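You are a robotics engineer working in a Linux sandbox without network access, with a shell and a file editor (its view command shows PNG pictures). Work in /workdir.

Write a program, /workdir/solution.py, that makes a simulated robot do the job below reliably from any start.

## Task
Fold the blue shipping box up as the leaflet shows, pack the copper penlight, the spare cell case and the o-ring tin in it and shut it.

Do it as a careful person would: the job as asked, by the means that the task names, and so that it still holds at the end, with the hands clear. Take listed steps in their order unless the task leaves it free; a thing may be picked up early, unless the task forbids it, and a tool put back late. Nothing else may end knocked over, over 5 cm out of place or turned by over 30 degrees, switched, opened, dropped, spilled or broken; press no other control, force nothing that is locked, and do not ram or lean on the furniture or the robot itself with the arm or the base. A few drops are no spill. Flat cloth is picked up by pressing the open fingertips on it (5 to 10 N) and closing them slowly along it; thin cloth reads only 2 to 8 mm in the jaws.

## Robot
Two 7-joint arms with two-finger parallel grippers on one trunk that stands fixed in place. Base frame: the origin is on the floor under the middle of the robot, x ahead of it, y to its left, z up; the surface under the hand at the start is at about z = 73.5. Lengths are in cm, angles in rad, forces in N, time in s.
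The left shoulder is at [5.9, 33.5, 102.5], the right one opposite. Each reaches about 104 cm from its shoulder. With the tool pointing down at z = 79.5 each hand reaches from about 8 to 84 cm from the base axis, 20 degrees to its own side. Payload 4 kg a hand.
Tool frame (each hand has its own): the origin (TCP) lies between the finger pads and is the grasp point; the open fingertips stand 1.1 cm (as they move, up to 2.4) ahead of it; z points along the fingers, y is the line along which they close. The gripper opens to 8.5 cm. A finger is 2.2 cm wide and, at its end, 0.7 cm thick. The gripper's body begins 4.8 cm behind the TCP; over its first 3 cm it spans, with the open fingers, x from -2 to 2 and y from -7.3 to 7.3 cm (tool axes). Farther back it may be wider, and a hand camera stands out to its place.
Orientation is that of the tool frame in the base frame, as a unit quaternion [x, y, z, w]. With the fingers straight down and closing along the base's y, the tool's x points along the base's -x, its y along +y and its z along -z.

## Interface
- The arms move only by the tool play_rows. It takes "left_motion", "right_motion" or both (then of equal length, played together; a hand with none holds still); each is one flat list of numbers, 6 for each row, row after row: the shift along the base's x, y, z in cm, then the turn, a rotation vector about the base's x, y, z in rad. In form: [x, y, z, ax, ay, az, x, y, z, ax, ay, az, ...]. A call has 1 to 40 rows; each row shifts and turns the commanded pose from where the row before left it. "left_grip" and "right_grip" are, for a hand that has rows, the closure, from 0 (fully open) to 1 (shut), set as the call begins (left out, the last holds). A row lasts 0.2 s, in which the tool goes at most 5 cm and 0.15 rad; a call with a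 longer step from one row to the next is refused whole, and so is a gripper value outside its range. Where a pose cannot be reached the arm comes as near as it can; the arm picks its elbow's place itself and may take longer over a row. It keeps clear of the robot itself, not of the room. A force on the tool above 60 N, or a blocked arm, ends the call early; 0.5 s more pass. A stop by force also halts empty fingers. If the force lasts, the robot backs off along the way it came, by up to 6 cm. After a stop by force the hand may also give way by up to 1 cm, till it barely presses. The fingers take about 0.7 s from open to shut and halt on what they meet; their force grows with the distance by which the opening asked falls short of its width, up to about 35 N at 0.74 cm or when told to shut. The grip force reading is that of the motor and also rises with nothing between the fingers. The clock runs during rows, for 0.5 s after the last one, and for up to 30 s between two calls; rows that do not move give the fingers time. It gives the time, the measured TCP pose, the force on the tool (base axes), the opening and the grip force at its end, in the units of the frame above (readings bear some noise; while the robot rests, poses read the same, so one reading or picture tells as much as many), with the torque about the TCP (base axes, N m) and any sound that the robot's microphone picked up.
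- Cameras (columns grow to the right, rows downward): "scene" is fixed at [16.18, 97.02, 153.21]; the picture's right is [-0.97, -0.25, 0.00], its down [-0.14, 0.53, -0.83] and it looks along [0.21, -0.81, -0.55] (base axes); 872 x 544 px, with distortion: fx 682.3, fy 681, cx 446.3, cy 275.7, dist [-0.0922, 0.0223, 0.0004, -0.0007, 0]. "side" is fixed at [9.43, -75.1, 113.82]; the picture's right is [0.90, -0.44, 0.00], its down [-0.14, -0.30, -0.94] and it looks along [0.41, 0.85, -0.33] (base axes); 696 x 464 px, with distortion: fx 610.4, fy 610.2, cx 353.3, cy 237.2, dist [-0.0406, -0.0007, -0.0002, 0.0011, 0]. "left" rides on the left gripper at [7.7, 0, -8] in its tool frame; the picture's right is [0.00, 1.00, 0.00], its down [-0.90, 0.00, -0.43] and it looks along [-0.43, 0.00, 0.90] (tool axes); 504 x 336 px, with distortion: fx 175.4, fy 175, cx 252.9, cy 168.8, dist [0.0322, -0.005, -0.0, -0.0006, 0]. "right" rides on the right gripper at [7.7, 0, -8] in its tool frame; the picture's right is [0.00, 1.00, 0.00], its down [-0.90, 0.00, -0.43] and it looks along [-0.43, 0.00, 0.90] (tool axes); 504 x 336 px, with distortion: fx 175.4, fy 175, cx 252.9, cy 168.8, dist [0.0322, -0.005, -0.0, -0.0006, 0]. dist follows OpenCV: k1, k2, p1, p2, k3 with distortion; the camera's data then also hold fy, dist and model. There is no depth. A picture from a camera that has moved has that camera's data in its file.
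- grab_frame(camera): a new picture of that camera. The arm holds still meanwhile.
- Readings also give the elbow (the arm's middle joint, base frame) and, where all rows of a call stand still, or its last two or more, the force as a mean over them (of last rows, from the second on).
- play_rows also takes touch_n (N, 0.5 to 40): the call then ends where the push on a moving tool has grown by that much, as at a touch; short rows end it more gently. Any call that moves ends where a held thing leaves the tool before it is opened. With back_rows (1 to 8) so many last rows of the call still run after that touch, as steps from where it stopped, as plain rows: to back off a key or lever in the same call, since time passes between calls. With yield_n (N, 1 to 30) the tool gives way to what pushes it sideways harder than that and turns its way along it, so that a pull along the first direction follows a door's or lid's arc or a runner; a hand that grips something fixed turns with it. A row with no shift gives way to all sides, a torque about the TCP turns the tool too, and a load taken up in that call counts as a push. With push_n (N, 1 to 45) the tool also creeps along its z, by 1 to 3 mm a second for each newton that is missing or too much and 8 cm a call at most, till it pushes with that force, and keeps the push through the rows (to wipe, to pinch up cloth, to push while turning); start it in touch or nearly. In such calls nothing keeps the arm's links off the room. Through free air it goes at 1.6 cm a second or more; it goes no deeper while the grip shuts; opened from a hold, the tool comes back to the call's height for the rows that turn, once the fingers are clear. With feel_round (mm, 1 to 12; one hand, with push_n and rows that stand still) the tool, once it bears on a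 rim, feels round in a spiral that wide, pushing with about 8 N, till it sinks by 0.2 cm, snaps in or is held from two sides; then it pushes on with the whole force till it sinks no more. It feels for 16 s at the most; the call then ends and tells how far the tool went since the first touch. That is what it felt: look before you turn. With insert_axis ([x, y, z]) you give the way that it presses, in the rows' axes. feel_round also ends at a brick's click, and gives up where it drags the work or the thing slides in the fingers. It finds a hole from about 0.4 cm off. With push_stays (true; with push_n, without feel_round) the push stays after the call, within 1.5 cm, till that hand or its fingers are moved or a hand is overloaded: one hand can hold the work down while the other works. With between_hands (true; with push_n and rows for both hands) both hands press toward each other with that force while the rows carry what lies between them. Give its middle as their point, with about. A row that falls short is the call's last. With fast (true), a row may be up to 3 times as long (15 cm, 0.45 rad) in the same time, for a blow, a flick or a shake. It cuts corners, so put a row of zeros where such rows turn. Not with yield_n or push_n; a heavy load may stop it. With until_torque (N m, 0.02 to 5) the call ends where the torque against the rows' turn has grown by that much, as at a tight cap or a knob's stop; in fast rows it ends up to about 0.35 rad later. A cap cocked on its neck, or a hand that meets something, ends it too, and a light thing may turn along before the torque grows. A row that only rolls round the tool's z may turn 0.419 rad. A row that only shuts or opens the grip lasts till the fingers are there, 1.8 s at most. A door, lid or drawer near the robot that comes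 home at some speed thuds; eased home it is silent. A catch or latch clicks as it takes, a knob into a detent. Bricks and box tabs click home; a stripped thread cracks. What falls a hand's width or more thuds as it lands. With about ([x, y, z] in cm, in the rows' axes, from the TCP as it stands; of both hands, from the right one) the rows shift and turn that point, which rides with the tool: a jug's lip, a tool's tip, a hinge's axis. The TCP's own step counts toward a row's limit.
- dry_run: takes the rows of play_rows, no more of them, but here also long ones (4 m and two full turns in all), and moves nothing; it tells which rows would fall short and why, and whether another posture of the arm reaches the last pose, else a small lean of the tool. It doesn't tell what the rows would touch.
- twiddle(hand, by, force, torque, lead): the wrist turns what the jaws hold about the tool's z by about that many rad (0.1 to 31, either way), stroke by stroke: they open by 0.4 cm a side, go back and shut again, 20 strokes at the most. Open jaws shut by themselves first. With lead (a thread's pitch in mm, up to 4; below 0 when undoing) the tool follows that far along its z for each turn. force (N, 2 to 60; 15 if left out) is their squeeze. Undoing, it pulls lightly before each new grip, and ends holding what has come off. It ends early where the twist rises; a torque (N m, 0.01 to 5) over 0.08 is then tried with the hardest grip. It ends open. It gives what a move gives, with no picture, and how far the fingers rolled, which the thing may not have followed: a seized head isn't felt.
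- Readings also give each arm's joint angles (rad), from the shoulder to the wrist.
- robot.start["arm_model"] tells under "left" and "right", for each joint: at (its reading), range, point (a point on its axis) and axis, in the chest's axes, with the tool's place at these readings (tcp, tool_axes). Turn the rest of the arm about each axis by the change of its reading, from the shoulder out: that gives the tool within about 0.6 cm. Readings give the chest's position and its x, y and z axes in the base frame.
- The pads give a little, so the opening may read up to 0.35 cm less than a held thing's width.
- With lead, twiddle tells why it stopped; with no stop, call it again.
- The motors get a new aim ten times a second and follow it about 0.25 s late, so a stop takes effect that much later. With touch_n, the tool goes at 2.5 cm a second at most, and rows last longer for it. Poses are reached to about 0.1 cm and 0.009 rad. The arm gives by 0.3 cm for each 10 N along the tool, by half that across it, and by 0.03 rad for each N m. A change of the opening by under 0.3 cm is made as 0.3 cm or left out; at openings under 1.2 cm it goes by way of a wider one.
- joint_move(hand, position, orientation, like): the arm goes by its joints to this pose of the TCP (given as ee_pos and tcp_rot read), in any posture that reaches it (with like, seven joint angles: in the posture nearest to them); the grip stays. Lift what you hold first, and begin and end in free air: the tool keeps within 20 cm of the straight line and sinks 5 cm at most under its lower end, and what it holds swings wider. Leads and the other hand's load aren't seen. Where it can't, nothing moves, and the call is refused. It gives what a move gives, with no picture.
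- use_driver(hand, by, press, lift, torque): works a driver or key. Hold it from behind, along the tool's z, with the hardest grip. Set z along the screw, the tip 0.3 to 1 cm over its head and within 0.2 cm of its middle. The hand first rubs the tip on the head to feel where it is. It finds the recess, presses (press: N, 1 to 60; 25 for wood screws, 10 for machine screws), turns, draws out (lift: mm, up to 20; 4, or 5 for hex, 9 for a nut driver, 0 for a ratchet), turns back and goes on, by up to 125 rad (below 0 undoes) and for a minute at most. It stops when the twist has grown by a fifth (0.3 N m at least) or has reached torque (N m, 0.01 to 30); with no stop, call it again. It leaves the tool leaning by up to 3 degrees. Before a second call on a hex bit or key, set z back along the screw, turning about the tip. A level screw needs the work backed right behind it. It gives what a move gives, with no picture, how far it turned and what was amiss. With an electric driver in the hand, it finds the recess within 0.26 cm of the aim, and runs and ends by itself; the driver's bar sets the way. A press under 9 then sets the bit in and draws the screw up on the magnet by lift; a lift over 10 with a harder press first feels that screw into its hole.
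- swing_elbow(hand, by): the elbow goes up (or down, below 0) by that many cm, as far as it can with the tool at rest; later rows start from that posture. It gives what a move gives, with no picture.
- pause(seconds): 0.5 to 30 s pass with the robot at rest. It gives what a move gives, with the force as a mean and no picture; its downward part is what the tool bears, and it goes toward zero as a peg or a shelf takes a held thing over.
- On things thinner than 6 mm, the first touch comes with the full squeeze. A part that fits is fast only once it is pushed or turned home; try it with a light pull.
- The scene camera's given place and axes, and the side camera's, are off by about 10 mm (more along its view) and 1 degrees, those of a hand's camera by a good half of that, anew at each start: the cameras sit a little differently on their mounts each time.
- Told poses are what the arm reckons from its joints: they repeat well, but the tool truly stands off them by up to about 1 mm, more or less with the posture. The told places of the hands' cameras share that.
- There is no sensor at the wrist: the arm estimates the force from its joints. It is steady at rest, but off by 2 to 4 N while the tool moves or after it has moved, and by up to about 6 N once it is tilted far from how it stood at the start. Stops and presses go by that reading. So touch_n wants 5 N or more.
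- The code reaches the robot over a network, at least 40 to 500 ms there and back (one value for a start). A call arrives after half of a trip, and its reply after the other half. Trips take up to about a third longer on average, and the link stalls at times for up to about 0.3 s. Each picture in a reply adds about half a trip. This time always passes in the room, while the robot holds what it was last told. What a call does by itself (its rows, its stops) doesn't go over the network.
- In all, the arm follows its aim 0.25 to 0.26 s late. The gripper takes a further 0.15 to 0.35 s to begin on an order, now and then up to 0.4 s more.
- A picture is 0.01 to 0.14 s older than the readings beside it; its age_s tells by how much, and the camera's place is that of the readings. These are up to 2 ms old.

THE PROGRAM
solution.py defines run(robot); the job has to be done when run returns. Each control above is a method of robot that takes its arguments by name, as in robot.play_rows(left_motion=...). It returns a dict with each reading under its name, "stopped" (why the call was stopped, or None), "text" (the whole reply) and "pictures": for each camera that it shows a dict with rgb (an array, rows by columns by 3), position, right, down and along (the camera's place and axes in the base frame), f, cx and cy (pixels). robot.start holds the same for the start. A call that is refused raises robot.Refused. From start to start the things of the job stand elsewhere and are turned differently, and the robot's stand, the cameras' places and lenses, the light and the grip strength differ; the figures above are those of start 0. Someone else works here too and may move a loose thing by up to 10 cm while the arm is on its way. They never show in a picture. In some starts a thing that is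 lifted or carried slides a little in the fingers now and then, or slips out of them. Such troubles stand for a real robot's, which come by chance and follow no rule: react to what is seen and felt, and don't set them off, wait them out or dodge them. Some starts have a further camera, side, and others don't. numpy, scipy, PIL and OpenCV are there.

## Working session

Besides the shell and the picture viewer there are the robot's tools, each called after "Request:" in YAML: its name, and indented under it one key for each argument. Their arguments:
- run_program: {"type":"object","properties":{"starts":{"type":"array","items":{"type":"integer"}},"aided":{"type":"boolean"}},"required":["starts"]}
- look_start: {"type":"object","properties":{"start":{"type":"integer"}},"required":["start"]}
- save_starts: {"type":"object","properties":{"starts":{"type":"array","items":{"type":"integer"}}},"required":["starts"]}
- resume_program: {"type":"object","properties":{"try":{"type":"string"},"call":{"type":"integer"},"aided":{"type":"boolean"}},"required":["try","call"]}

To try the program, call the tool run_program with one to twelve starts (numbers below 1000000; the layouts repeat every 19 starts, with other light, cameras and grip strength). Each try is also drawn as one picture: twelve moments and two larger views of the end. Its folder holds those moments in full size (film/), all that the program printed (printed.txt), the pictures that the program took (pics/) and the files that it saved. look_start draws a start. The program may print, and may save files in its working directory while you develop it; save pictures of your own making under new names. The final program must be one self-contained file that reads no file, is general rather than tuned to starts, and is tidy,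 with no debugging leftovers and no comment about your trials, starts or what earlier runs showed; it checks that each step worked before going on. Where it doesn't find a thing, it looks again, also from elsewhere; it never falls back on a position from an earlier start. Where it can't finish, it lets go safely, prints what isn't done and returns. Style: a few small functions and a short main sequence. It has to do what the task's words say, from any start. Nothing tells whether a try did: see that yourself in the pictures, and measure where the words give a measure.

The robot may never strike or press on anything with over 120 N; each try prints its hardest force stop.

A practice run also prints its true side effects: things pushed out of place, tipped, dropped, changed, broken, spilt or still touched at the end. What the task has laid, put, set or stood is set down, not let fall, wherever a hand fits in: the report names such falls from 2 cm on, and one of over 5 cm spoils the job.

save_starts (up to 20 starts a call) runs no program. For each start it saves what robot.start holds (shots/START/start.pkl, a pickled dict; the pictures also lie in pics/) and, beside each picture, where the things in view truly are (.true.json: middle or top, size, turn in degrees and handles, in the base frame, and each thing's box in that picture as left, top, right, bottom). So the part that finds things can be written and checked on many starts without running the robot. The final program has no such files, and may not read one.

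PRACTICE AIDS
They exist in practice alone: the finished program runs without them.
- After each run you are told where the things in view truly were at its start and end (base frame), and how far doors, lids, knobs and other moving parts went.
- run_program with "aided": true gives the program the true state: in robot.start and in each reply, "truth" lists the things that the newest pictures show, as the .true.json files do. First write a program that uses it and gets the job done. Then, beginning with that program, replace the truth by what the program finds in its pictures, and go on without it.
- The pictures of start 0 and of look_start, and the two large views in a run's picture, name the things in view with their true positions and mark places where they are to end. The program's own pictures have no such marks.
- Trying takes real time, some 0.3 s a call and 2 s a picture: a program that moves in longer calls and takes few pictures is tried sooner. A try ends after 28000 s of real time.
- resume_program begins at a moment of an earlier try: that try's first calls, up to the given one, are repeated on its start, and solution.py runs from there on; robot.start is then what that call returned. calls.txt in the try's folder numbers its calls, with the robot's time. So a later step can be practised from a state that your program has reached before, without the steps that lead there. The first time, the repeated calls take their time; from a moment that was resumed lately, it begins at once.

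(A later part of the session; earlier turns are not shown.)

```bash
cd /workdir; grep -h -o '{"name": "leaflet[^}]*}' shots/*/pics/*.true.json | sort | uniq | head; cat > solution.py <<'E'
import numpy as np, json
from scipy.spatial.transform import Rotation as Rot
DOWN = Rot.from_quat([0,1,0,0])
def run(robot):
    st = robot.start
    pose = {h:(np.array(st[h+'_ee_pos']), Rot.from_quat(st[h+'_tcp_rot'])) for h in ('left','right')}
    def go(h,p,R,grip=None):
        p0,R0=pose[h]; p=np.array(p,float)
        d=p-p0; r=(R*R0.inv()).as_rotvec()
        n=int(max(1,np.ceil(np.linalg.norm(d)/3),np.ceil(np.linalg.norm(r)/0.12)))
        kw={h+'_motion':list(np.tile(np.r_[d/n,r/n],n))}
        if grip is not None: kw[h+'_grip']=grip
        o=robot.play_rows(**kw); pose[h]=(p,R)
        print(o['text']); print(o.keys(), o['pictures'].keys())
        return o
    for t in st.get('truth',[]): print(t)
    go('right',[45,-35,103],DOWN)
    T=Rot.from_rotvec([0,-0.65,0])*DOWN
    for p in ([62,5,97],[66,12,101],[66,-4,101],[62,-4,92],[62,12,92]):
        go('left',p,T)
        o=robot.grab_frame(camera='left')
    print(o.keys())
    for t in o.get('truth',[]): print(t)
    T=Rot.from_rotvec([0,0.3,0])*DOWN
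    for p in ([50,3,92],[42,6,82],[38,14,79],[34,0,79],[55,10,80],[62,0,84]):
        go('left',p,T if p[0]<60 else DOWN)
        o=robot.grab_frame(camera='left')
    o=go('left',[45,10,90],DOWN,1)
    for c in ('left','side','scene'): robot.grab_frame(camera=c)
E
```

```text
{"name": "leaflet", "centre": [72.4, -65.0, 86.8], "size": [42.0, 19.3, 26.5], "yaw": -90.0, "tilt": 0, "foot_top_z": [73.5, 100.0], "box": [-12, 160, 307, 343]}
{"name": "leaflet", "centre": [72.4, -65.0, 86.8], "size": [42.0, 19.3, 26.5], "yaw": -90.0, "tilt": 0, "foot_top_z": [73.5, 100.0], "box": [-13, 206, 58, 285]}
{"name": "leaflet", "centre": [72.4, -65.0, 86.8], "size": [42.0, 19.3, 26.5], "yaw": -90.0, "tilt": 0, "foot_top_z": [73.5, 100.0], "box": [340, 53, 521, 223]}
{"name": "leaflet", "centre": [72.4, -65.0, 86.8], "size": [42.0, 19.3, 26.5], "yaw": -90.0, "tilt": 0, "foot_top_z": [73.5, 100.0], "box": [541, 176, 718, 479]}
{"name": "leaflet", "centre": [74.8, 3.9, 86.8], "size": [42.0, 19.3, 26.5], "yaw": -88.0, "tilt": 0, "foot_top_z": [73.5, 100.0], "box": [23, 65, 316, 374]}
{"name": "leaflet", "centre": [74.8, 3.9, 86.8], "size": [42.0, 19.3, 26.5], "yaw": -88.0, "tilt": 0, "foot_top_z": [73.5, 100.0], "box": [244, 199, 454, 342]}
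{"name": "leaflet", "centre": [74.8, 3.9, 86.8], "size": [42.0, 19.3, 26.5], "yaw": -88.0, "tilt": 0, "foot_top_z": [73.5, 100.0], "box": [445, 117, 718, 360]}
{"name": "leaflet", "centre": [74.8, 3.9, 86.8], "size": [42.0, 19.3, 26.5], "yaw": -88.0, "tilt": 0, "foot_top_z": [73.5, 100.0], "box": [61, 179, 290, 342]}
{"name": "leaflet", "centre": [77.4, -60.0, 86.8], "size": [42.0, 19.3, 26.5], "yaw": -90.0, "tilt": 0, "foot_top_z": [73.5, 100.0], "box": [-13, 179, 94, 288]}
{"name": "leaflet", "centre": [77.4, -60.0, 86.8], "size": [42.0, 19.3, 26.5], "yaw": -90.0, "tilt": 0, "foot_top_z": [73.5, 100.0], "box": [285, 115, 391, 240]}
```

Request:
run_program:
  starts: [0]
  aided: true

```text
start 0: the program ran to its end; ended at 34 s after 27 calls; force stops 0; side effects: none; picture: runs/002_start0/film.png
truly, at the start (base frame, cm): blue shipping box middle [45.1, 3.6, 73.6], turned -109.0 degrees; copper penlight middle [46.0, 21.4, 74.5], turned 96.0 degrees; blue shipping box inside top [45.3, 3.5, 73.8], turned -109.0 degrees; spare cell case middle [56.2, -19.9, 74.4], turned 113.0 degrees; o-ring tin middle [32.2, -21.8, 74.4], turned 18.0 degrees; yellow fuse middle [50.5, 34.5, 75.6], turned -90.0 degrees; blue shipping box left side middle [48.9, 14.5, 73.6], turned to 0.0 degrees (shut 90.0, open 0.0); blue shipping box left front ear middle [40.6, 17.3, 73.6], turned to -0.0 degrees (shut 90.0, open 0.0); fuse stand middle [50.5, 34.5, 74.2], turned -90.0 degrees; pack cell middle [37.6, 35.8, 77.1], turned -90.0 degrees; blue shipping box left back ear middle [57.0, 11.7, 73.6], turned to 0.0 degrees (shut 90.0, open 0.0); pack cell middle [33.4, 35.8, 77.1], turned -90.0 degrees; spacer sleeve middle [46.0, 41.5, 75.8], turned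 -90.0 degrees; pack cell middle [37.6, 40.0, 77.1], turned -90.0 degrees; burnt board middle [55.5, -36.5, 74.9], turned -90.0 degrees; pack cell middle [33.4, 40.0, 77.1], turned -90.0 degrees
truly, at the end (base frame, cm): blue shipping box middle [45.1, 3.6, 73.6], turned -109.0 degrees; copper penlight middle [46.0, 21.4, 74.5], turned 96.0 degrees; blue shipping box inside top [45.3, 3.5, 73.8], turned -109.0 degrees; spare cell case middle [56.2, -19.9, 74.4], turned 113.0 degrees; o-ring tin middle [32.2, -21.8, 74.4], turned 18.0 degrees; blue shipping box left side middle [48.9, 14.5, 73.6], turned to 0.0 degrees (shut 90.0, open 0.0); blue shipping box left front ear middle [40.6, 17.3, 73.6], turned to -0.0 degrees (shut 90.0, open 0.0); blue shipping box front wall middle [37.0, 6.4, 73.6], turned to -0.0 degrees (shut 90.0, open 0.0); blue shipping box wall top middle [34.4, 7.3, 73.6], turned to -0.0 degrees (shut 90.0, open 0.0); blue shipping box left back ear middle [57.0, 11.7, 73.6], turned to 0.0 degrees (shut 90.0, open 0.0); blue shipping box back wall middle [53.2, 0.8, 73.6], turned to -0.0 degrees (shut 90.0, open 0.0); blue shipping box inner wall middle [31.9, 8.1, 73.6], turned to -0.0 degrees (shut 90.0, open 0.0); blue shipping box right side middle [41.4, -7.4, 73.6], turned to 0.0 degrees (shut 90.0, open 0.0); blue shipping box right front ear middle [33.1, -4.5, 73.6], turned to -0.0 degrees (shut 90.0, open 0.0); lamp thumb nut middle [46.5, -50.0, 82.3], turned -90.0 degrees; blue shipping box left lid wing middle [64.5, 7.9, 73.6], turned to 0.0 degrees (shut 90.0, open 0.0)
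truly, parts that move: blue shipping box left side turns from 90 (shut) to 0 (open) degrees: 0 at the start, 0 to 0 on the way, 0 at the end; blue shipping box left front ear turns from 90 (shut) to 0 (open) degrees: -0 at the start, -0 to -0 on the way, -0 at the end; blue shipping box left back ear turns from 90 (shut) to 0 (open) degrees: 0 at the start, 0 to 0 on the way, 0 at the end; blue shipping box left lid wing turns from 90 (shut) to 0 (open) degrees: 0 at the start, 0 to 0 on the way, 0 at the end; blue shipping box lid turns from 90 (shut) to 0 (open) degrees: -0 at the start, -0 to -0 on the way, -0 at the end; blue shipping box back wall turns from 90 (shut) to 0 (open) degrees: -0 at the start, -0 to -0 on the way, -0 at the end; blue shipping box lid flap turns from 90 (shut) to 0 (open) degrees: 0 at the start, 0 to 0 on the way, 0 at the end; blue shipping box right lid wing turns from 90 (shut) to 0 (open) degrees: 0 at the start, 0 to 0 on the way, 0 at the end
of", 'chest position', 'chest axes', 'truth', 'pictures']) dict_keys([])
time: 29.9
left_ee_pos: [61.95, 0.03, 83.97]
left_tcp_rot: [0.0, 1.0, -0.002, 0.0]
left_wrist_force: [0.0, -0.4, -0.9]
left_wrist_torque: [0.13, 0.03, -0.07]
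left_width: 8.53
left_grasp_force: 0.0
left_joint angles: [0.321, 1.065, -0.583, 0.904, 0.522, 1.292, 2.354]
left_elbow: [41.01, 22.09, 123.2]
right_ee_pos: [45.01, -35.01, 103.01]
right_tcp_rot: [0.0, 1.0, 0.0, 0.001]
right_wrist_force: [-0.2, 0.8, -1.3]
right_wrist_torque: [0.07, -0.11, 0.02]
right_width: 8.53
right_grasp_force: 0.0
right_joint angles: [-0.876, 0.457, -1.211, 1.637, 0.438, 1.353, 2.744]
right_elbow: [16.79, -47.48, 140.5]
left joints allow a turn about the tool's z of: [0.873, -5.934]
chest position: [0.0, 0.01, 102.48]
chest axes: [[1.0, 0.0, 0.0], [0.0, 1.0, 0.0], [0.0, 0.0, 1.0]]
dict_keys(['stopped', 'text', 'time', 'left_ee_pos', 'left_tcp_rot', 'left_wrist_force', 'left_wrist_torque', 'left_width', 'left_grasp_force', 'left_joint angles', 'left_elbow', 'right_ee_pos', 'right_tcp_rot', 'right_wrist_force', 'right_wrist_torque', 'right_width', 'right_grasp_force', 'right_joint angles', 'right_elbow', "left joints allow a turn about the tool's z of", 'chest position', 'chest axes', 'truth', 'pictures']) dict_keys([])
time: 33.0
left_ee_pos: [45.02, 9.99, 89.93]
left_tcp_rot: [-0.001, 1.0, -0.001, 0.001]
left_wrist_force: [0.7, 0.7, -2.1]
left_wrist_torque: [-0.24, 0.2, -0.14]
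left_width: 0.0
left_grasp_force: 25.7
left_joint angles: [0.082, 0.599, -0.691, 1.696, 0.44, 1.004, 2.213]
left_elbow: [29.39, 31.8, 137.5]
right_ee_pos: [45.01, -35.01, 103.01]
right_tcp_rot: [0.0, 1.0, 0.0, 0.001]
right_wrist_force: [0.4, 0.5, -1.2]
right_wrist_torque: [0.18, -0.03, 0.02]
right_width: 8.53
right_grasp_force: 0.0
right_joint angles: [-0.876, 0.457, -1.211, 1.637, 0.438, 1.353, 2.744]
right_elbow: [16.79, -47.48, 140.5]
left joints allow a turn about the tool's z of: [1.396, -6.283]
chest position: [0.0, 0.01, 102.48]
chest axes: [[1.0, 0.0, 0.0], [0.0, 1.0, 0.0], [0.0, 0.0, 1.0]]
dict_keys(['stopped', 'text', 'time', 'left_ee_pos', 'left_tcp_rot', 'left_wrist_force', 'left_wrist_torque', 'left_width', 'left_grasp_force', 'left_joint angles', 'left_elbow', 'right_ee_pos', 'right_tcp_rot', 'right_wrist_force', 'right_wrist_torque', 'right_width', 'right_grasp_force', 'right_joint angles', 'right_elbow', "left joints allow a turn about the tool's z of", 'chest position', 'chest axes', 'truth', 'pictures']) dict_keys([])
```

```bash
cd /workdir; ls -R runs/002_start0 | head -70; cat runs/002_start0/calls.txt | cut -c1-200 | head -8; cat > mont.py <<'E'
import sys
from PIL import Image
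# usage: mont.py out cols scale rot files...
out,cols,sc,rot=sys.argv[1],int(sys.argv[2]),float(sys.argv[3]),int(sys.argv[4])
ims=[Image.open(f).convert('RGB') for f in sys.argv[5:]]
ims=[m.rotate(rot,expand=True).resize((int(m.width*sc),int(m.height*sc)),Image.LANCZOS) for m in ims]
w=max(m.width for m in ims);h=max(m.height for m in ims)
W=Image.new('RGB',(w*cols,h*((len(ims)+cols-1)//cols)))
for i,m in enumerate(ims): W.paste(m,(i%cols*w,i//cols*h))
W.save(out)
E
```

```text
runs/002_start0:
calls.txt
film
film.png
pics
printed.txt
solution.py

runs/002_start0/film:
00_0s.png
01_7s.png
02_7s.png
03_15s.png
04_20s.png
05_20s.png
06_27s.png
07_27s.png
08_33s.png
09_34s.png
10_34s.png
11_34s.png

runs/002_start0/pics:
000_left.json
000_left.png
000_right.json
000_right.png
000_scene.json
000_scene.png
000_side.json
000_side.png
003_left.json
003_left.png
006_left.json
006_left.png
008_left.json
008_left.png
010_left.json
010_left.png
013_left.json
013_left.png
015_left.json
015_left.png
017_left.json
017_left.png
020_left.json
020_left.png
022_left.json
022_left.png
025_left.json
025_left.png
027_left.json
027_left.png
030_left.json
030_left.png
031_side.json
031_side.png
032_scene.json
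032_scene.png
1 1.6 s play_rows
2 4.7 s play_rows
3 4.8 s grab_frame
4 7.0 s play_rows
5 7.1 s grab_frame
6 9.9 s play_rows
7 10.1 s grab_frame
8 11.6 s play_rows
```

```bash
cd /workdir; P=runs/002_start0/pics; python3 mont.py /tmp/a.png 2 2 180 $P/006_left.png $P/008_left.png $P/013_left.png $P/010_left.png;  python3 mont.py /tmp/b.png 2 2 180 $P/015_left.png $P/017_left.png $P/020_left.png $P/022_left.png $P/025_left.png $P/030_left.png
```

```text
(no output)
```

View /tmp/a.png

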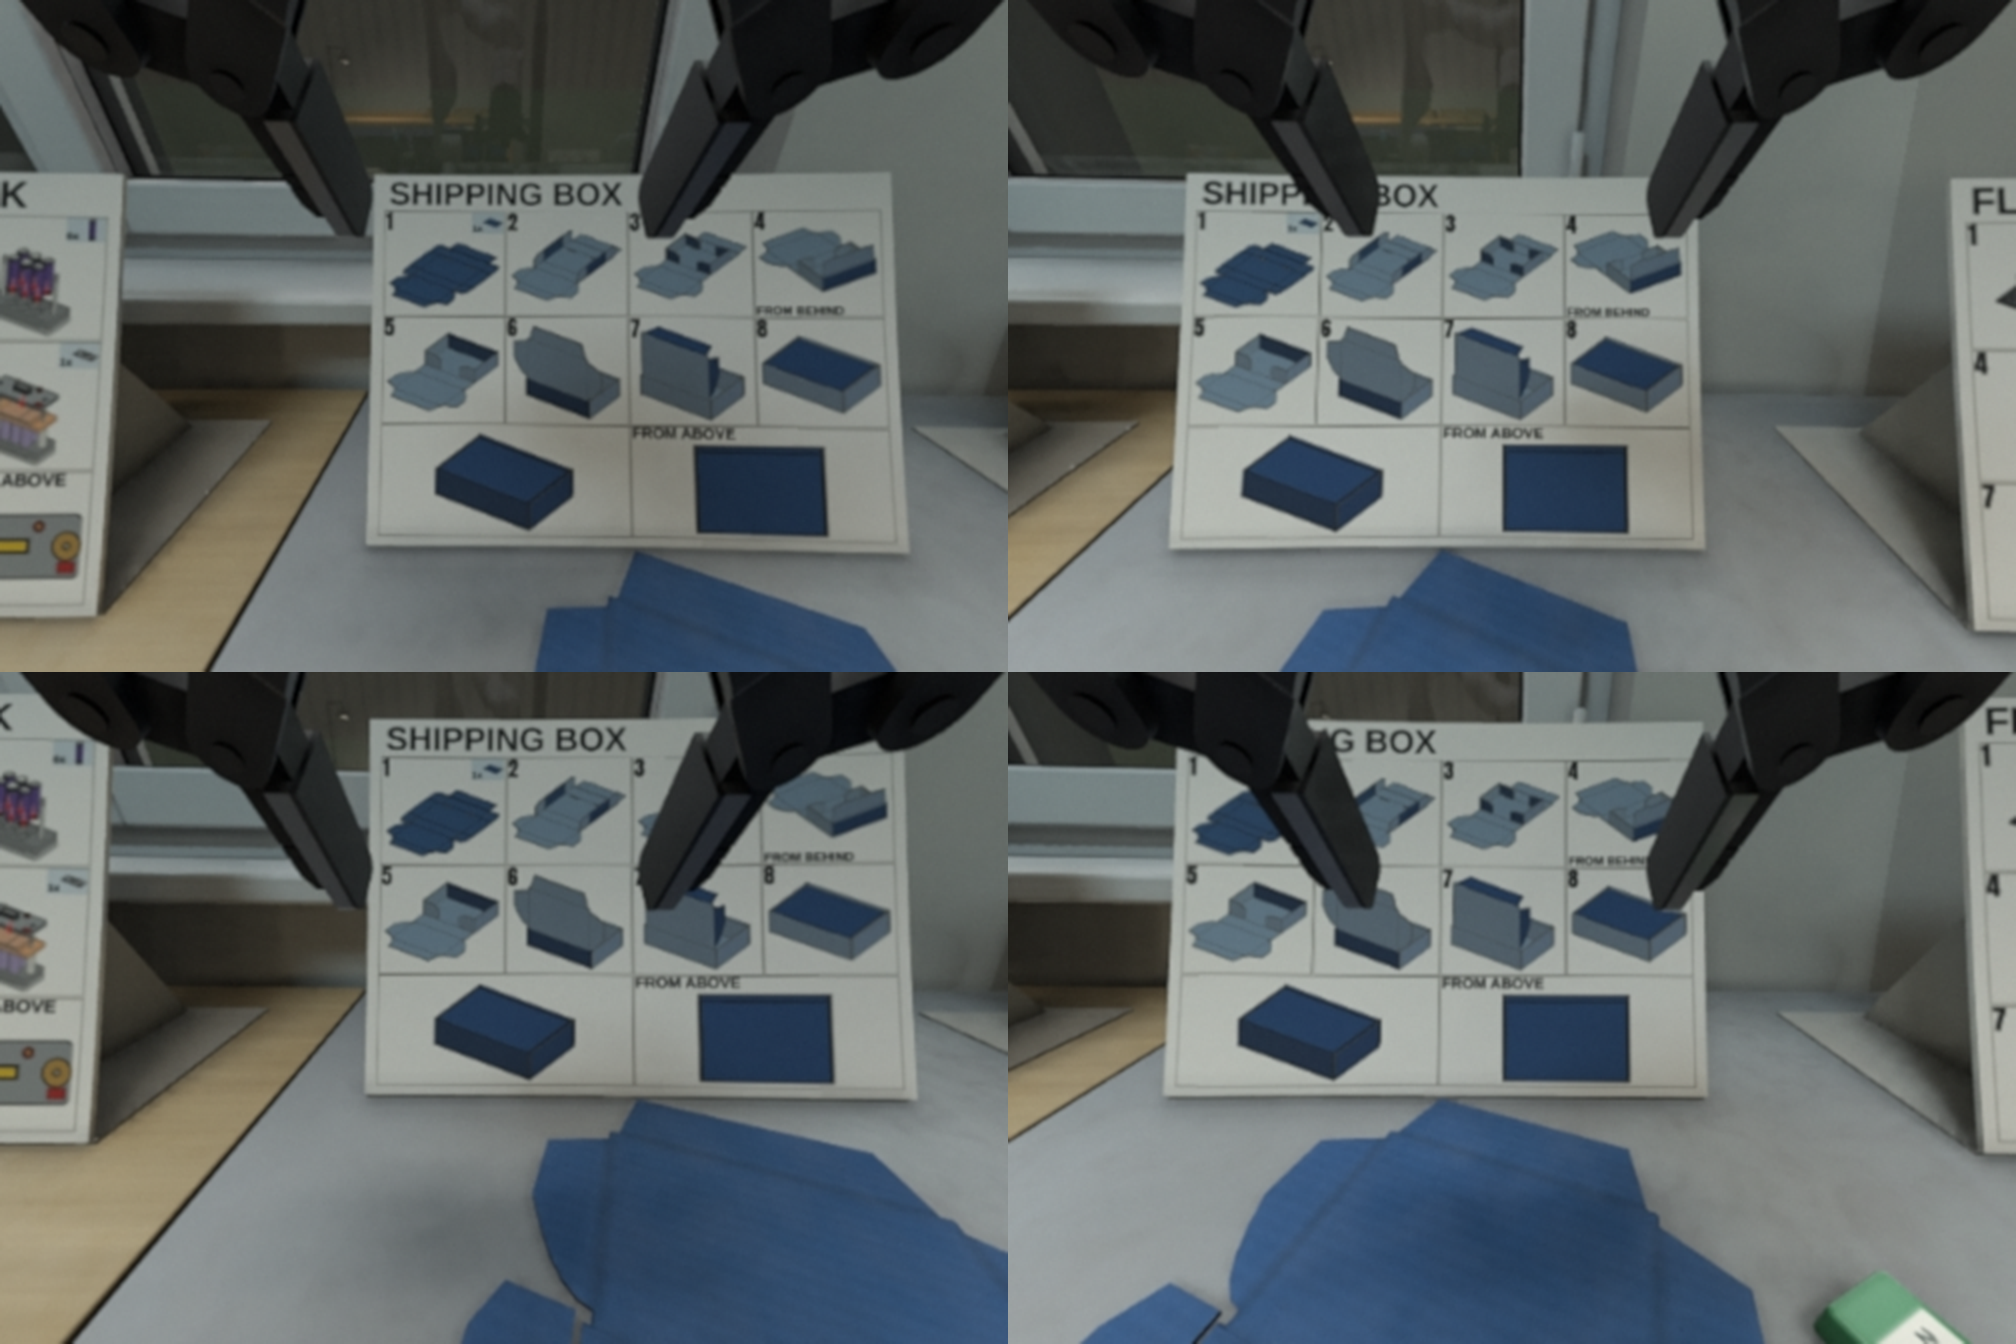

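View /tmp/b.png

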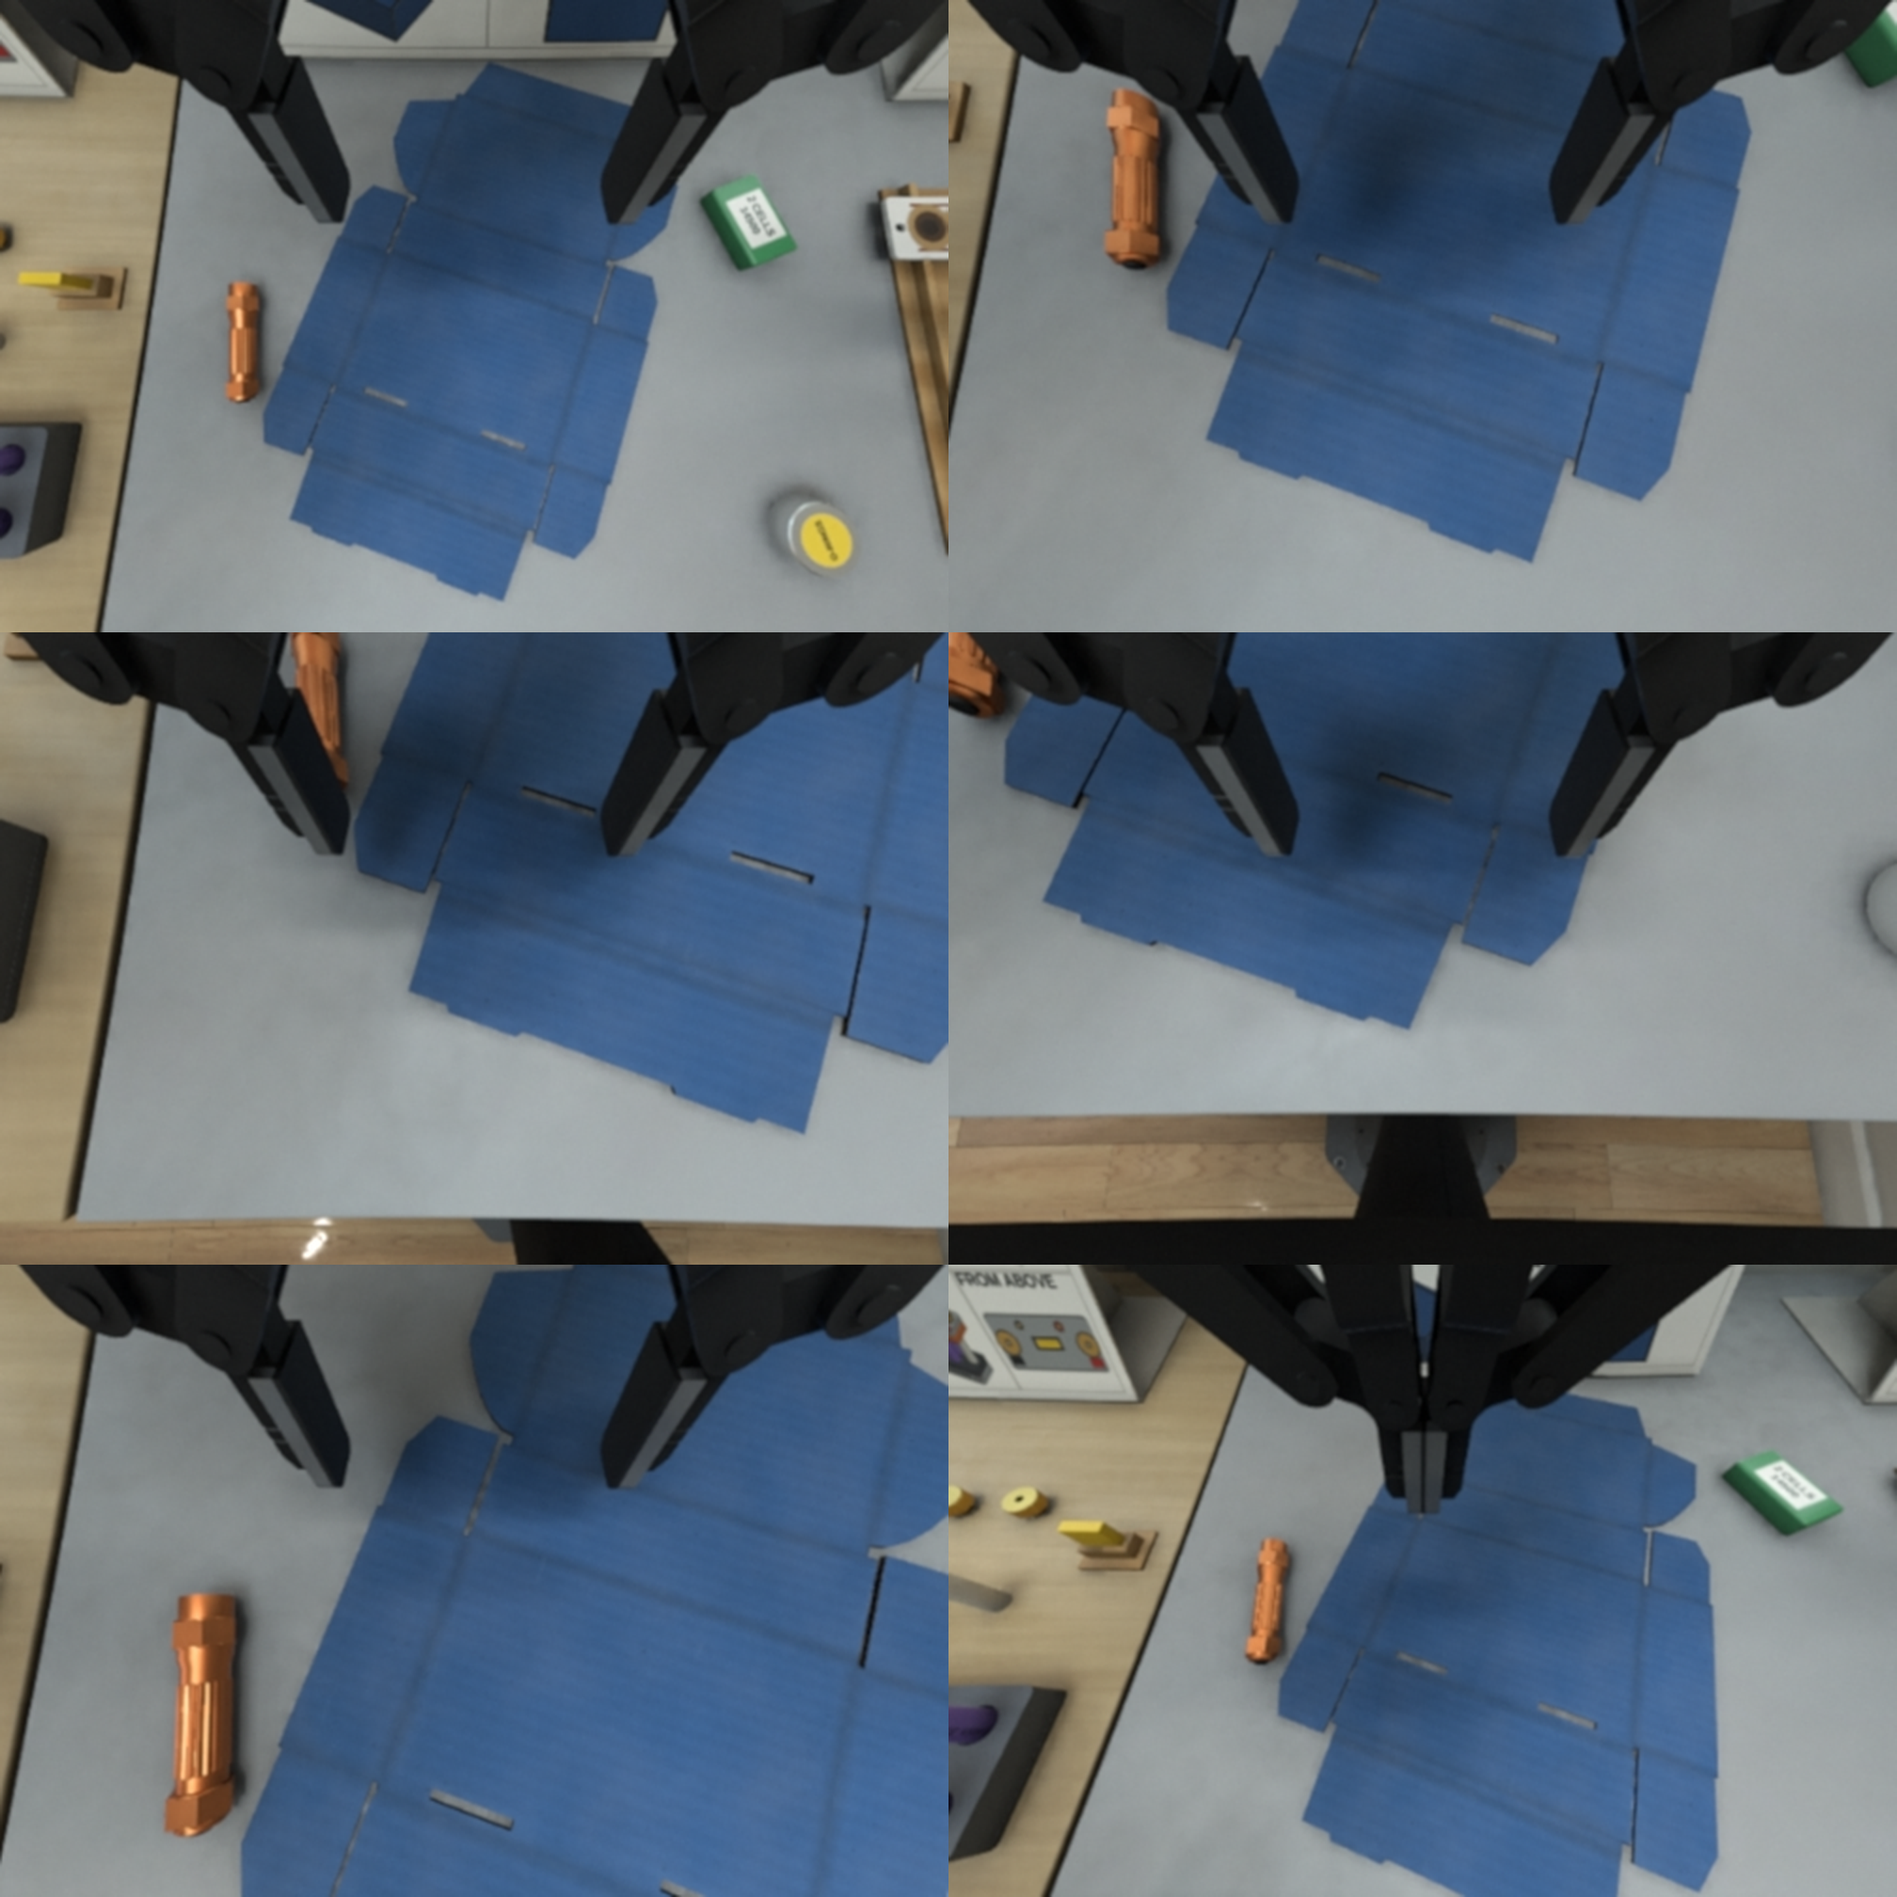

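```bash
cd /workdir; cat > vis.py <<'E'
import json,cv2,numpy as np
def load(p):
    d=json.load(open(p+'.json')); d['rgb']=cv2.imread(p+'.png')[:,:,::-1].copy()
    for k in ('position','right','down','along','dist'): d[k]=np.array(d[k],float)
    return d
def project(c,P):
    q=np.asarray(P,float)-c['position']; z=q@c['along']; x=q@c['right']/z; y=q@c['down']/z
    k1,k2,p1,p2,k3=c['dist']; r=x*x+y*y; g=1+k1*r+k2*r*r+k3*r**3
    u=c['f']*(x*g+2*p1*x*y+p2*(r+2*x*x))+c['cx']; v=c['fy']*(y*g+p1*(r+2*y*y)+2*p2*x*y)+c['cy']
    bad=(z<=0)|(r>4)
    return np.stack([np.where(bad,-1e4,u),np.where(bad,-1e4,v)],-1)
def ortho(c,ctr,yaw,xr,yr,z,s):
    X,Y=np.meshgrid(np.arange(xr[0],xr[1],1/s),np.arange(yr[1],yr[0],-1/s))
    ca,sa=np.cos(yaw),np.sin(yaw)
    P=np.stack([ctr[0]+ca*X-sa*Y,ctr[1]+sa*X+ca*Y,X*0+z],-1)
    uv=project(c,P).astype(np.float32)
    return cv2.remap(c['rgb'],uv[...,0],uv[...,1],cv2.INTER_CUBIC)
E
python3 - <<'E'
from vis import *
P='runs/002_start0/pics/'
s=30
def o(n,xr): return ortho(load(P+n),(45.1,3.6),np.radians(-19),xr,(-16,16),73.8,s)
im=np.hstack([o('017_left',(-19,-3)),o('025_left',(-3,7)),o('027_left',(7,16)),o('010_left',(16,29))]).copy()
im=np.clip(im*1.4,0,255).astype(np.uint8)
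for x in range(-18,29,2):
    for y in range(-14,16,2): cv2.circle(im,(int((x+19)*s),int((16-y)*s)),1,(255,255,0),-1)
    cv2.putText(im,str(x),(int((x+19)*s)-8,14),0,0.45,(255,0,0),1)
for y in range(-14,16,2): cv2.putText(im,str(y),(0,int((16-y)*s)+4),0,0.45,(255,0,0),1)
cv2.imwrite('/tmp/a.png',im[:,:,::-1])
from PIL import Image
Image.open('shots/4/pics/000_scene.png').crop((500,20,800,350)).resize((900,990),Image.LANCZOS).save('/tmp/b.png')
E
grep -a "^{'name" runs/002_start0/printed.txt | cut -c1-220 | tail -12
```

```text
{'name': 'o-ring tin', 'centre': [32.2, -21.8, 74.4], 'size': [4.9, 4.9, 1.8], 'yaw': 18.0, 'tilt': 0, 'foot_top_z': [73.5, 75.3]}
{'name': 'blue shipping box left lid wing', 'centre': [64.5, 7.9, 73.6], 'handles': [[66.1, 8.9, 73.6]], 'moves': 'turns', 'axis': [0.95, -0.33, 0.0], 'pivot': [63.7, 6.4, 73.6], 'now': 0.0, 'shut_open': [90.0, 0.0]}
{'name': 'blue shipping box left back ear', 'centre': [57.0, 11.7, 73.6], 'handles': [[58.6, 10.1, 73.6]], 'moves': 'turns', 'axis': [-0.33, -0.95, 0.0], 'pivot': [54.4, 12.6, 73.6], 'now': 0.0, 'shut_open': [90.0, 0.0]}
{'name': 'blue shipping box left side', 'centre': [48.9, 14.5, 73.6], 'moves': 'turns', 'axis': [0.95, -0.33, 0.0], 'pivot': [48.1, 12.2, 73.6], 'now': 0.0, 'shut_open': [90.0, 0.0]}
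{'name': 'blue shipping box lid', 'centre': [60.9, -1.9, 73.6], 'moves': 'turns', 'axis': [-0.33, -0.95, 0.0], 'pivot': [55.5, 0.0, 73.6], 'now': -0.0, 'shut_open': [90.0, 0.0]}
{'name': 'blue shipping box back wall', 'centre': [53.2, 0.8, 73.6], 'moves': 'turns', 'axis': [-0.33, -0.95, 0.0], 'pivot': [51.0, 1.5, 73.6], 'now': -0.0, 'shut_open': [90.0, 0.0]}
{'name': 'leaflet', 'centre': [82.0, 1.9, 86.8], 'size': [42.0, 19.3, 26.5], 'yaw': -90.0, 'tilt': 0, 'foot_top_z': [73.5, 100.0]}
{'name': 'blue shipping box lid flap', 'centre': [68.0, -4.3, 73.6], 'handles': [[69.2, -4.8, 73.6]], 'moves': 'turns', 'axis': [-0.33, -0.95, 0.0], 'pivot': [66.2, -3.7, 73.6], 'now': 0.0, 'shut_open': [90.0, 0.0]}
{'name': 'lamp thumb nut', 'centre': [46.5, -50.0, 82.3], 'size': [2.5, 2.5, 1.4], 'yaw': -90.0, 'tilt': 0, 'foot_top_z': [81.6, 83.0]}
{'name': 'blue shipping box left front ear', 'centre': [40.6, 17.3, 73.6], 'handles': [[38.2, 17.2, 73.6]], 'moves': 'turns', 'axis': [0.33, 0.95, 0.0], 'pivot': [43.4, 16.4, 73.6], 'now': -0.0, 'shut_open': [90.0, 0.0]}
{'name': 'ribbed parts rest', 'centre': [45.0, -36.5, 74.1], 'size': [9.0, 29.0, 1.2], 'yaw': -90.0, 'tilt': 0, 'foot_top_z': [73.5, 74.7]}
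{'name': 'front frame', 'centre': [46.5, -55.0, 81.1], 'size': [11.6, 5.6, 0.8], 'yaw': -90.0, 'tilt': 0, 'foot_top_z': [80.7, 81.5]}
```

View /tmp/a.png

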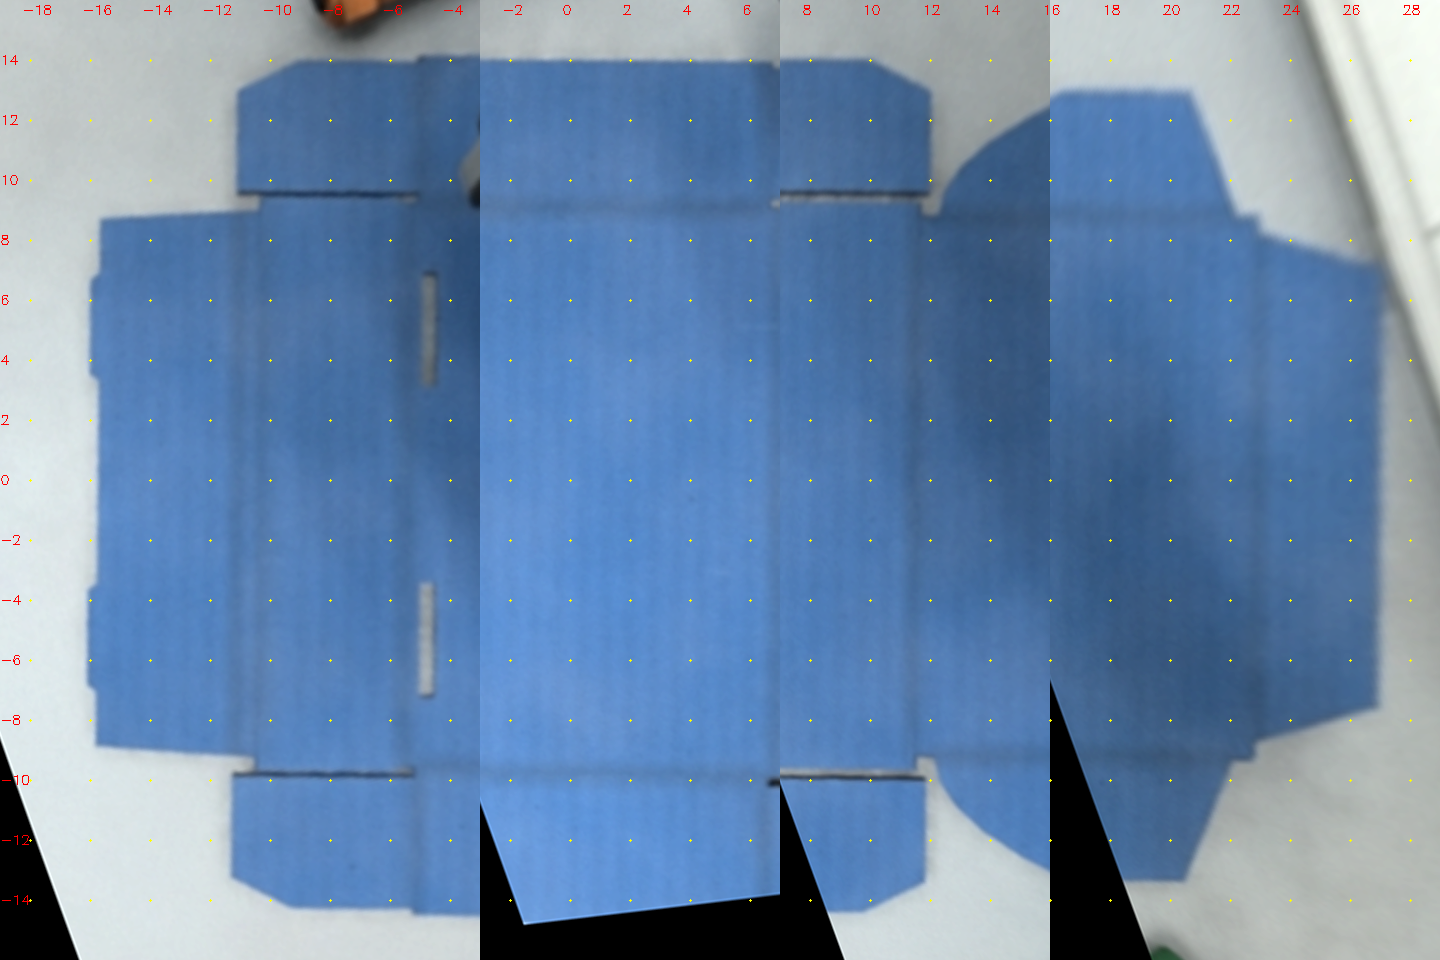

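```bash
cd /workdir
cat > xlib.py <<'E'
import numpy as np, json
from scipy.spatial.transform import Rotation as Rot
np.set_printoptions(precision=2,suppress=True,linewidth=200)
DOWN = Rot.from_quat([0,1,0,0])
TABLE=73.5
rad=np.radians
def tip(w): return 1.1+np.sqrt(5.75**2-(3.7-(8.54-w)/2)**2)-4.4
def rz(d): return Rot.from_rotvec([0,0,rad(d)])
def rx(d): return Rot.from_rotvec([rad(d),0,0])
def ry(d): return Rot.from_rotvec([0,rad(d),0])
class X:
    def __init__(s,robot):
        s.r=robot; s.o=st=robot.start
        s.pose={h:(np.array(st[h+'_ee_pos']),Rot.from_quat(st[h+'_tcp_rot'])) for h in ('left','right')}
        s.w={h:st[h+'_width'] for h in ('left','right')}
        s.T={}; s.upd(st)
    def upd(s,o):
        s.fresh={t['name'].replace('blue shipping box','').strip() or 'box':t for t in o.get('truth',[])}
        s.T.update(s.fresh)
    def frame(s):
        b=s.T['box']; s.c=np.array([b['centre'][0],b['centre'][1],TABLE]); s.R=rz(b['yaw']+90)
    def world(s,h,p,R,off=(0,0)):
        Rw=s.R*R*DOWN
        return s.c+s.R.apply(p)-Rw.apply([off[0],off[1],tip(s.w[h])]),Rw
    def where(s,h):
        R=Rot.from_quat(s.o[h+'_tcp_rot'])
        return s.R.inv().apply(np.array(s.o[h+'_ee_pos'])+R.apply([0,0,tip(s.o[h+'_width'])])-s.c)
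    def force(s,h): return s.R.inv().apply(s.o[h+'_wrist_force'])
    def move(s,left=None,right=None,v=3.0,lw=None,rw=None,hold=0,tag=None,**kw):
        P={h:(p if isinstance(p,list) else [p]) for h,p in (('left',left),('right',right)) if p is not None}
        for h,w in (('left',lw),('right',rw)):
            if w is not None: s.w[h]=w; kw[h+'_grip']=float(np.clip(1-w/8.5,0,1))
        n=max(len(p) for p in P.values()); rows={h:[] for h in P}
        for i in range(n):
            D={}
            for h,p in P.items():
                t=s.world(h,*p[min(i,len(p)-1)]); D[h]=np.r_[t[0]-s.pose[h][0],(t[1]*s.pose[h][1].inv()).as_rotvec()]; s.pose[h]=t
            k=int(max(1,*[np.ceil(max(np.linalg.norm(d[:3])/v,np.linalg.norm(d[3:])/0.14)) for d in D.values()]))
            for h in P: rows[h]+=[D[h]/k]*k
        for h in P: rows[h]+=[np.zeros(6)]*hold
        N=len(next(iter(rows.values())))
        for a in range(0,N,40):
            s.o=o=s.r.play_rows(**{h+'_motion':[float(x) for x in np.ravel(rows[h][a:a+40])] for h in P},**kw)
            s.upd(o)
            for k in o:
                if not k.startswith(('left_','right_','chest','left joints','right joints')) and k not in('text','time','truth','pictures') and o[k]: print('  !!',k,o[k])
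            if o['stopped']:
                for h in P: s.pose[h]=(np.array(o[h+'_ee_pos']),Rot.from_quat(o[h+'_tcp_rot']))
                break
        if tag is not None: print(tag,'t',o['time'],*[f"{h[0]} {s.where(h)} err {s.R.inv().apply(np.array(o[h+'_ee_pos'])-s.pose[h][0])} F {s.force(h).round(1)}" for h in P])
        return o
    def look(s,*cams,tag=''):
        F={}
        for c in cams: s.upd(s.r.grab_frame(camera=c)); F.update(s.fresh)
        if not cams: F=s.fresh
        b=F.get('box')
        print('   ',tag,'|',(b['centre'],b['yaw'],b['tilt']) if b else '',', '.join(f"{k} {t['now']}" for k,t in sorted(F.items()) if 'now' in t))
E
cat > e1.py <<'E'
def run(robot):
    x=X(robot); x.frame(); x.look()
    L=rz(-90); Rr=rx(25)*rz(90)
    x.move(left=((0,16,6),L),right=((0,-4,5),Rr),lw=0,rw=0,hold=2,tag='above')
    for z in (1.2,0.9,0.7,0.5,0.4):
        x.move(right=((0,-4,z),Rr),v=1,hold=2,tag=f'press {z}')
    for z in (0.5,0.2,0.1,0,-0.1,0.05):
        x.move(left=((0,15.8,z),L),v=1,hold=2,tag=f'down {z}')
    for y in (15.3,15.2,15.1,15.0,14.9):
        x.move(left=((0,y,0.05),L),v=.5,hold=2,tag=f'in {y}')
    x.look('left','right')
    for a in (5,10,20,30,45,60):
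        r=4.65
        x.move(left=((0,9.15+1.1+r*np.cos(rad(a)),0.05+r*np.sin(rad(a))*(1 if a<25 else 0.8)),L),v=.5,hold=2,tag=f'arc {a}'); x.look()
    x.look('left','right')
    for a in (90,110,125):
        z=3.0
        y=9.15+1.1+0.15+z/np.tan(rad(a))
        x.move(left=((0,y,z),L),v=.7,hold=2,tag=f'arc {a}'); x.look('right')
        x.move(left=((0,15.5,z),L),v=1,hold=2,tag=f'rel {a}'); x.look('right')
        x.upd(robot.pause(seconds=10)); x.look('right')
    x.look('scene','side')
E
cat xlib.py e1.py > solution.py
```

```text
(no output)
```

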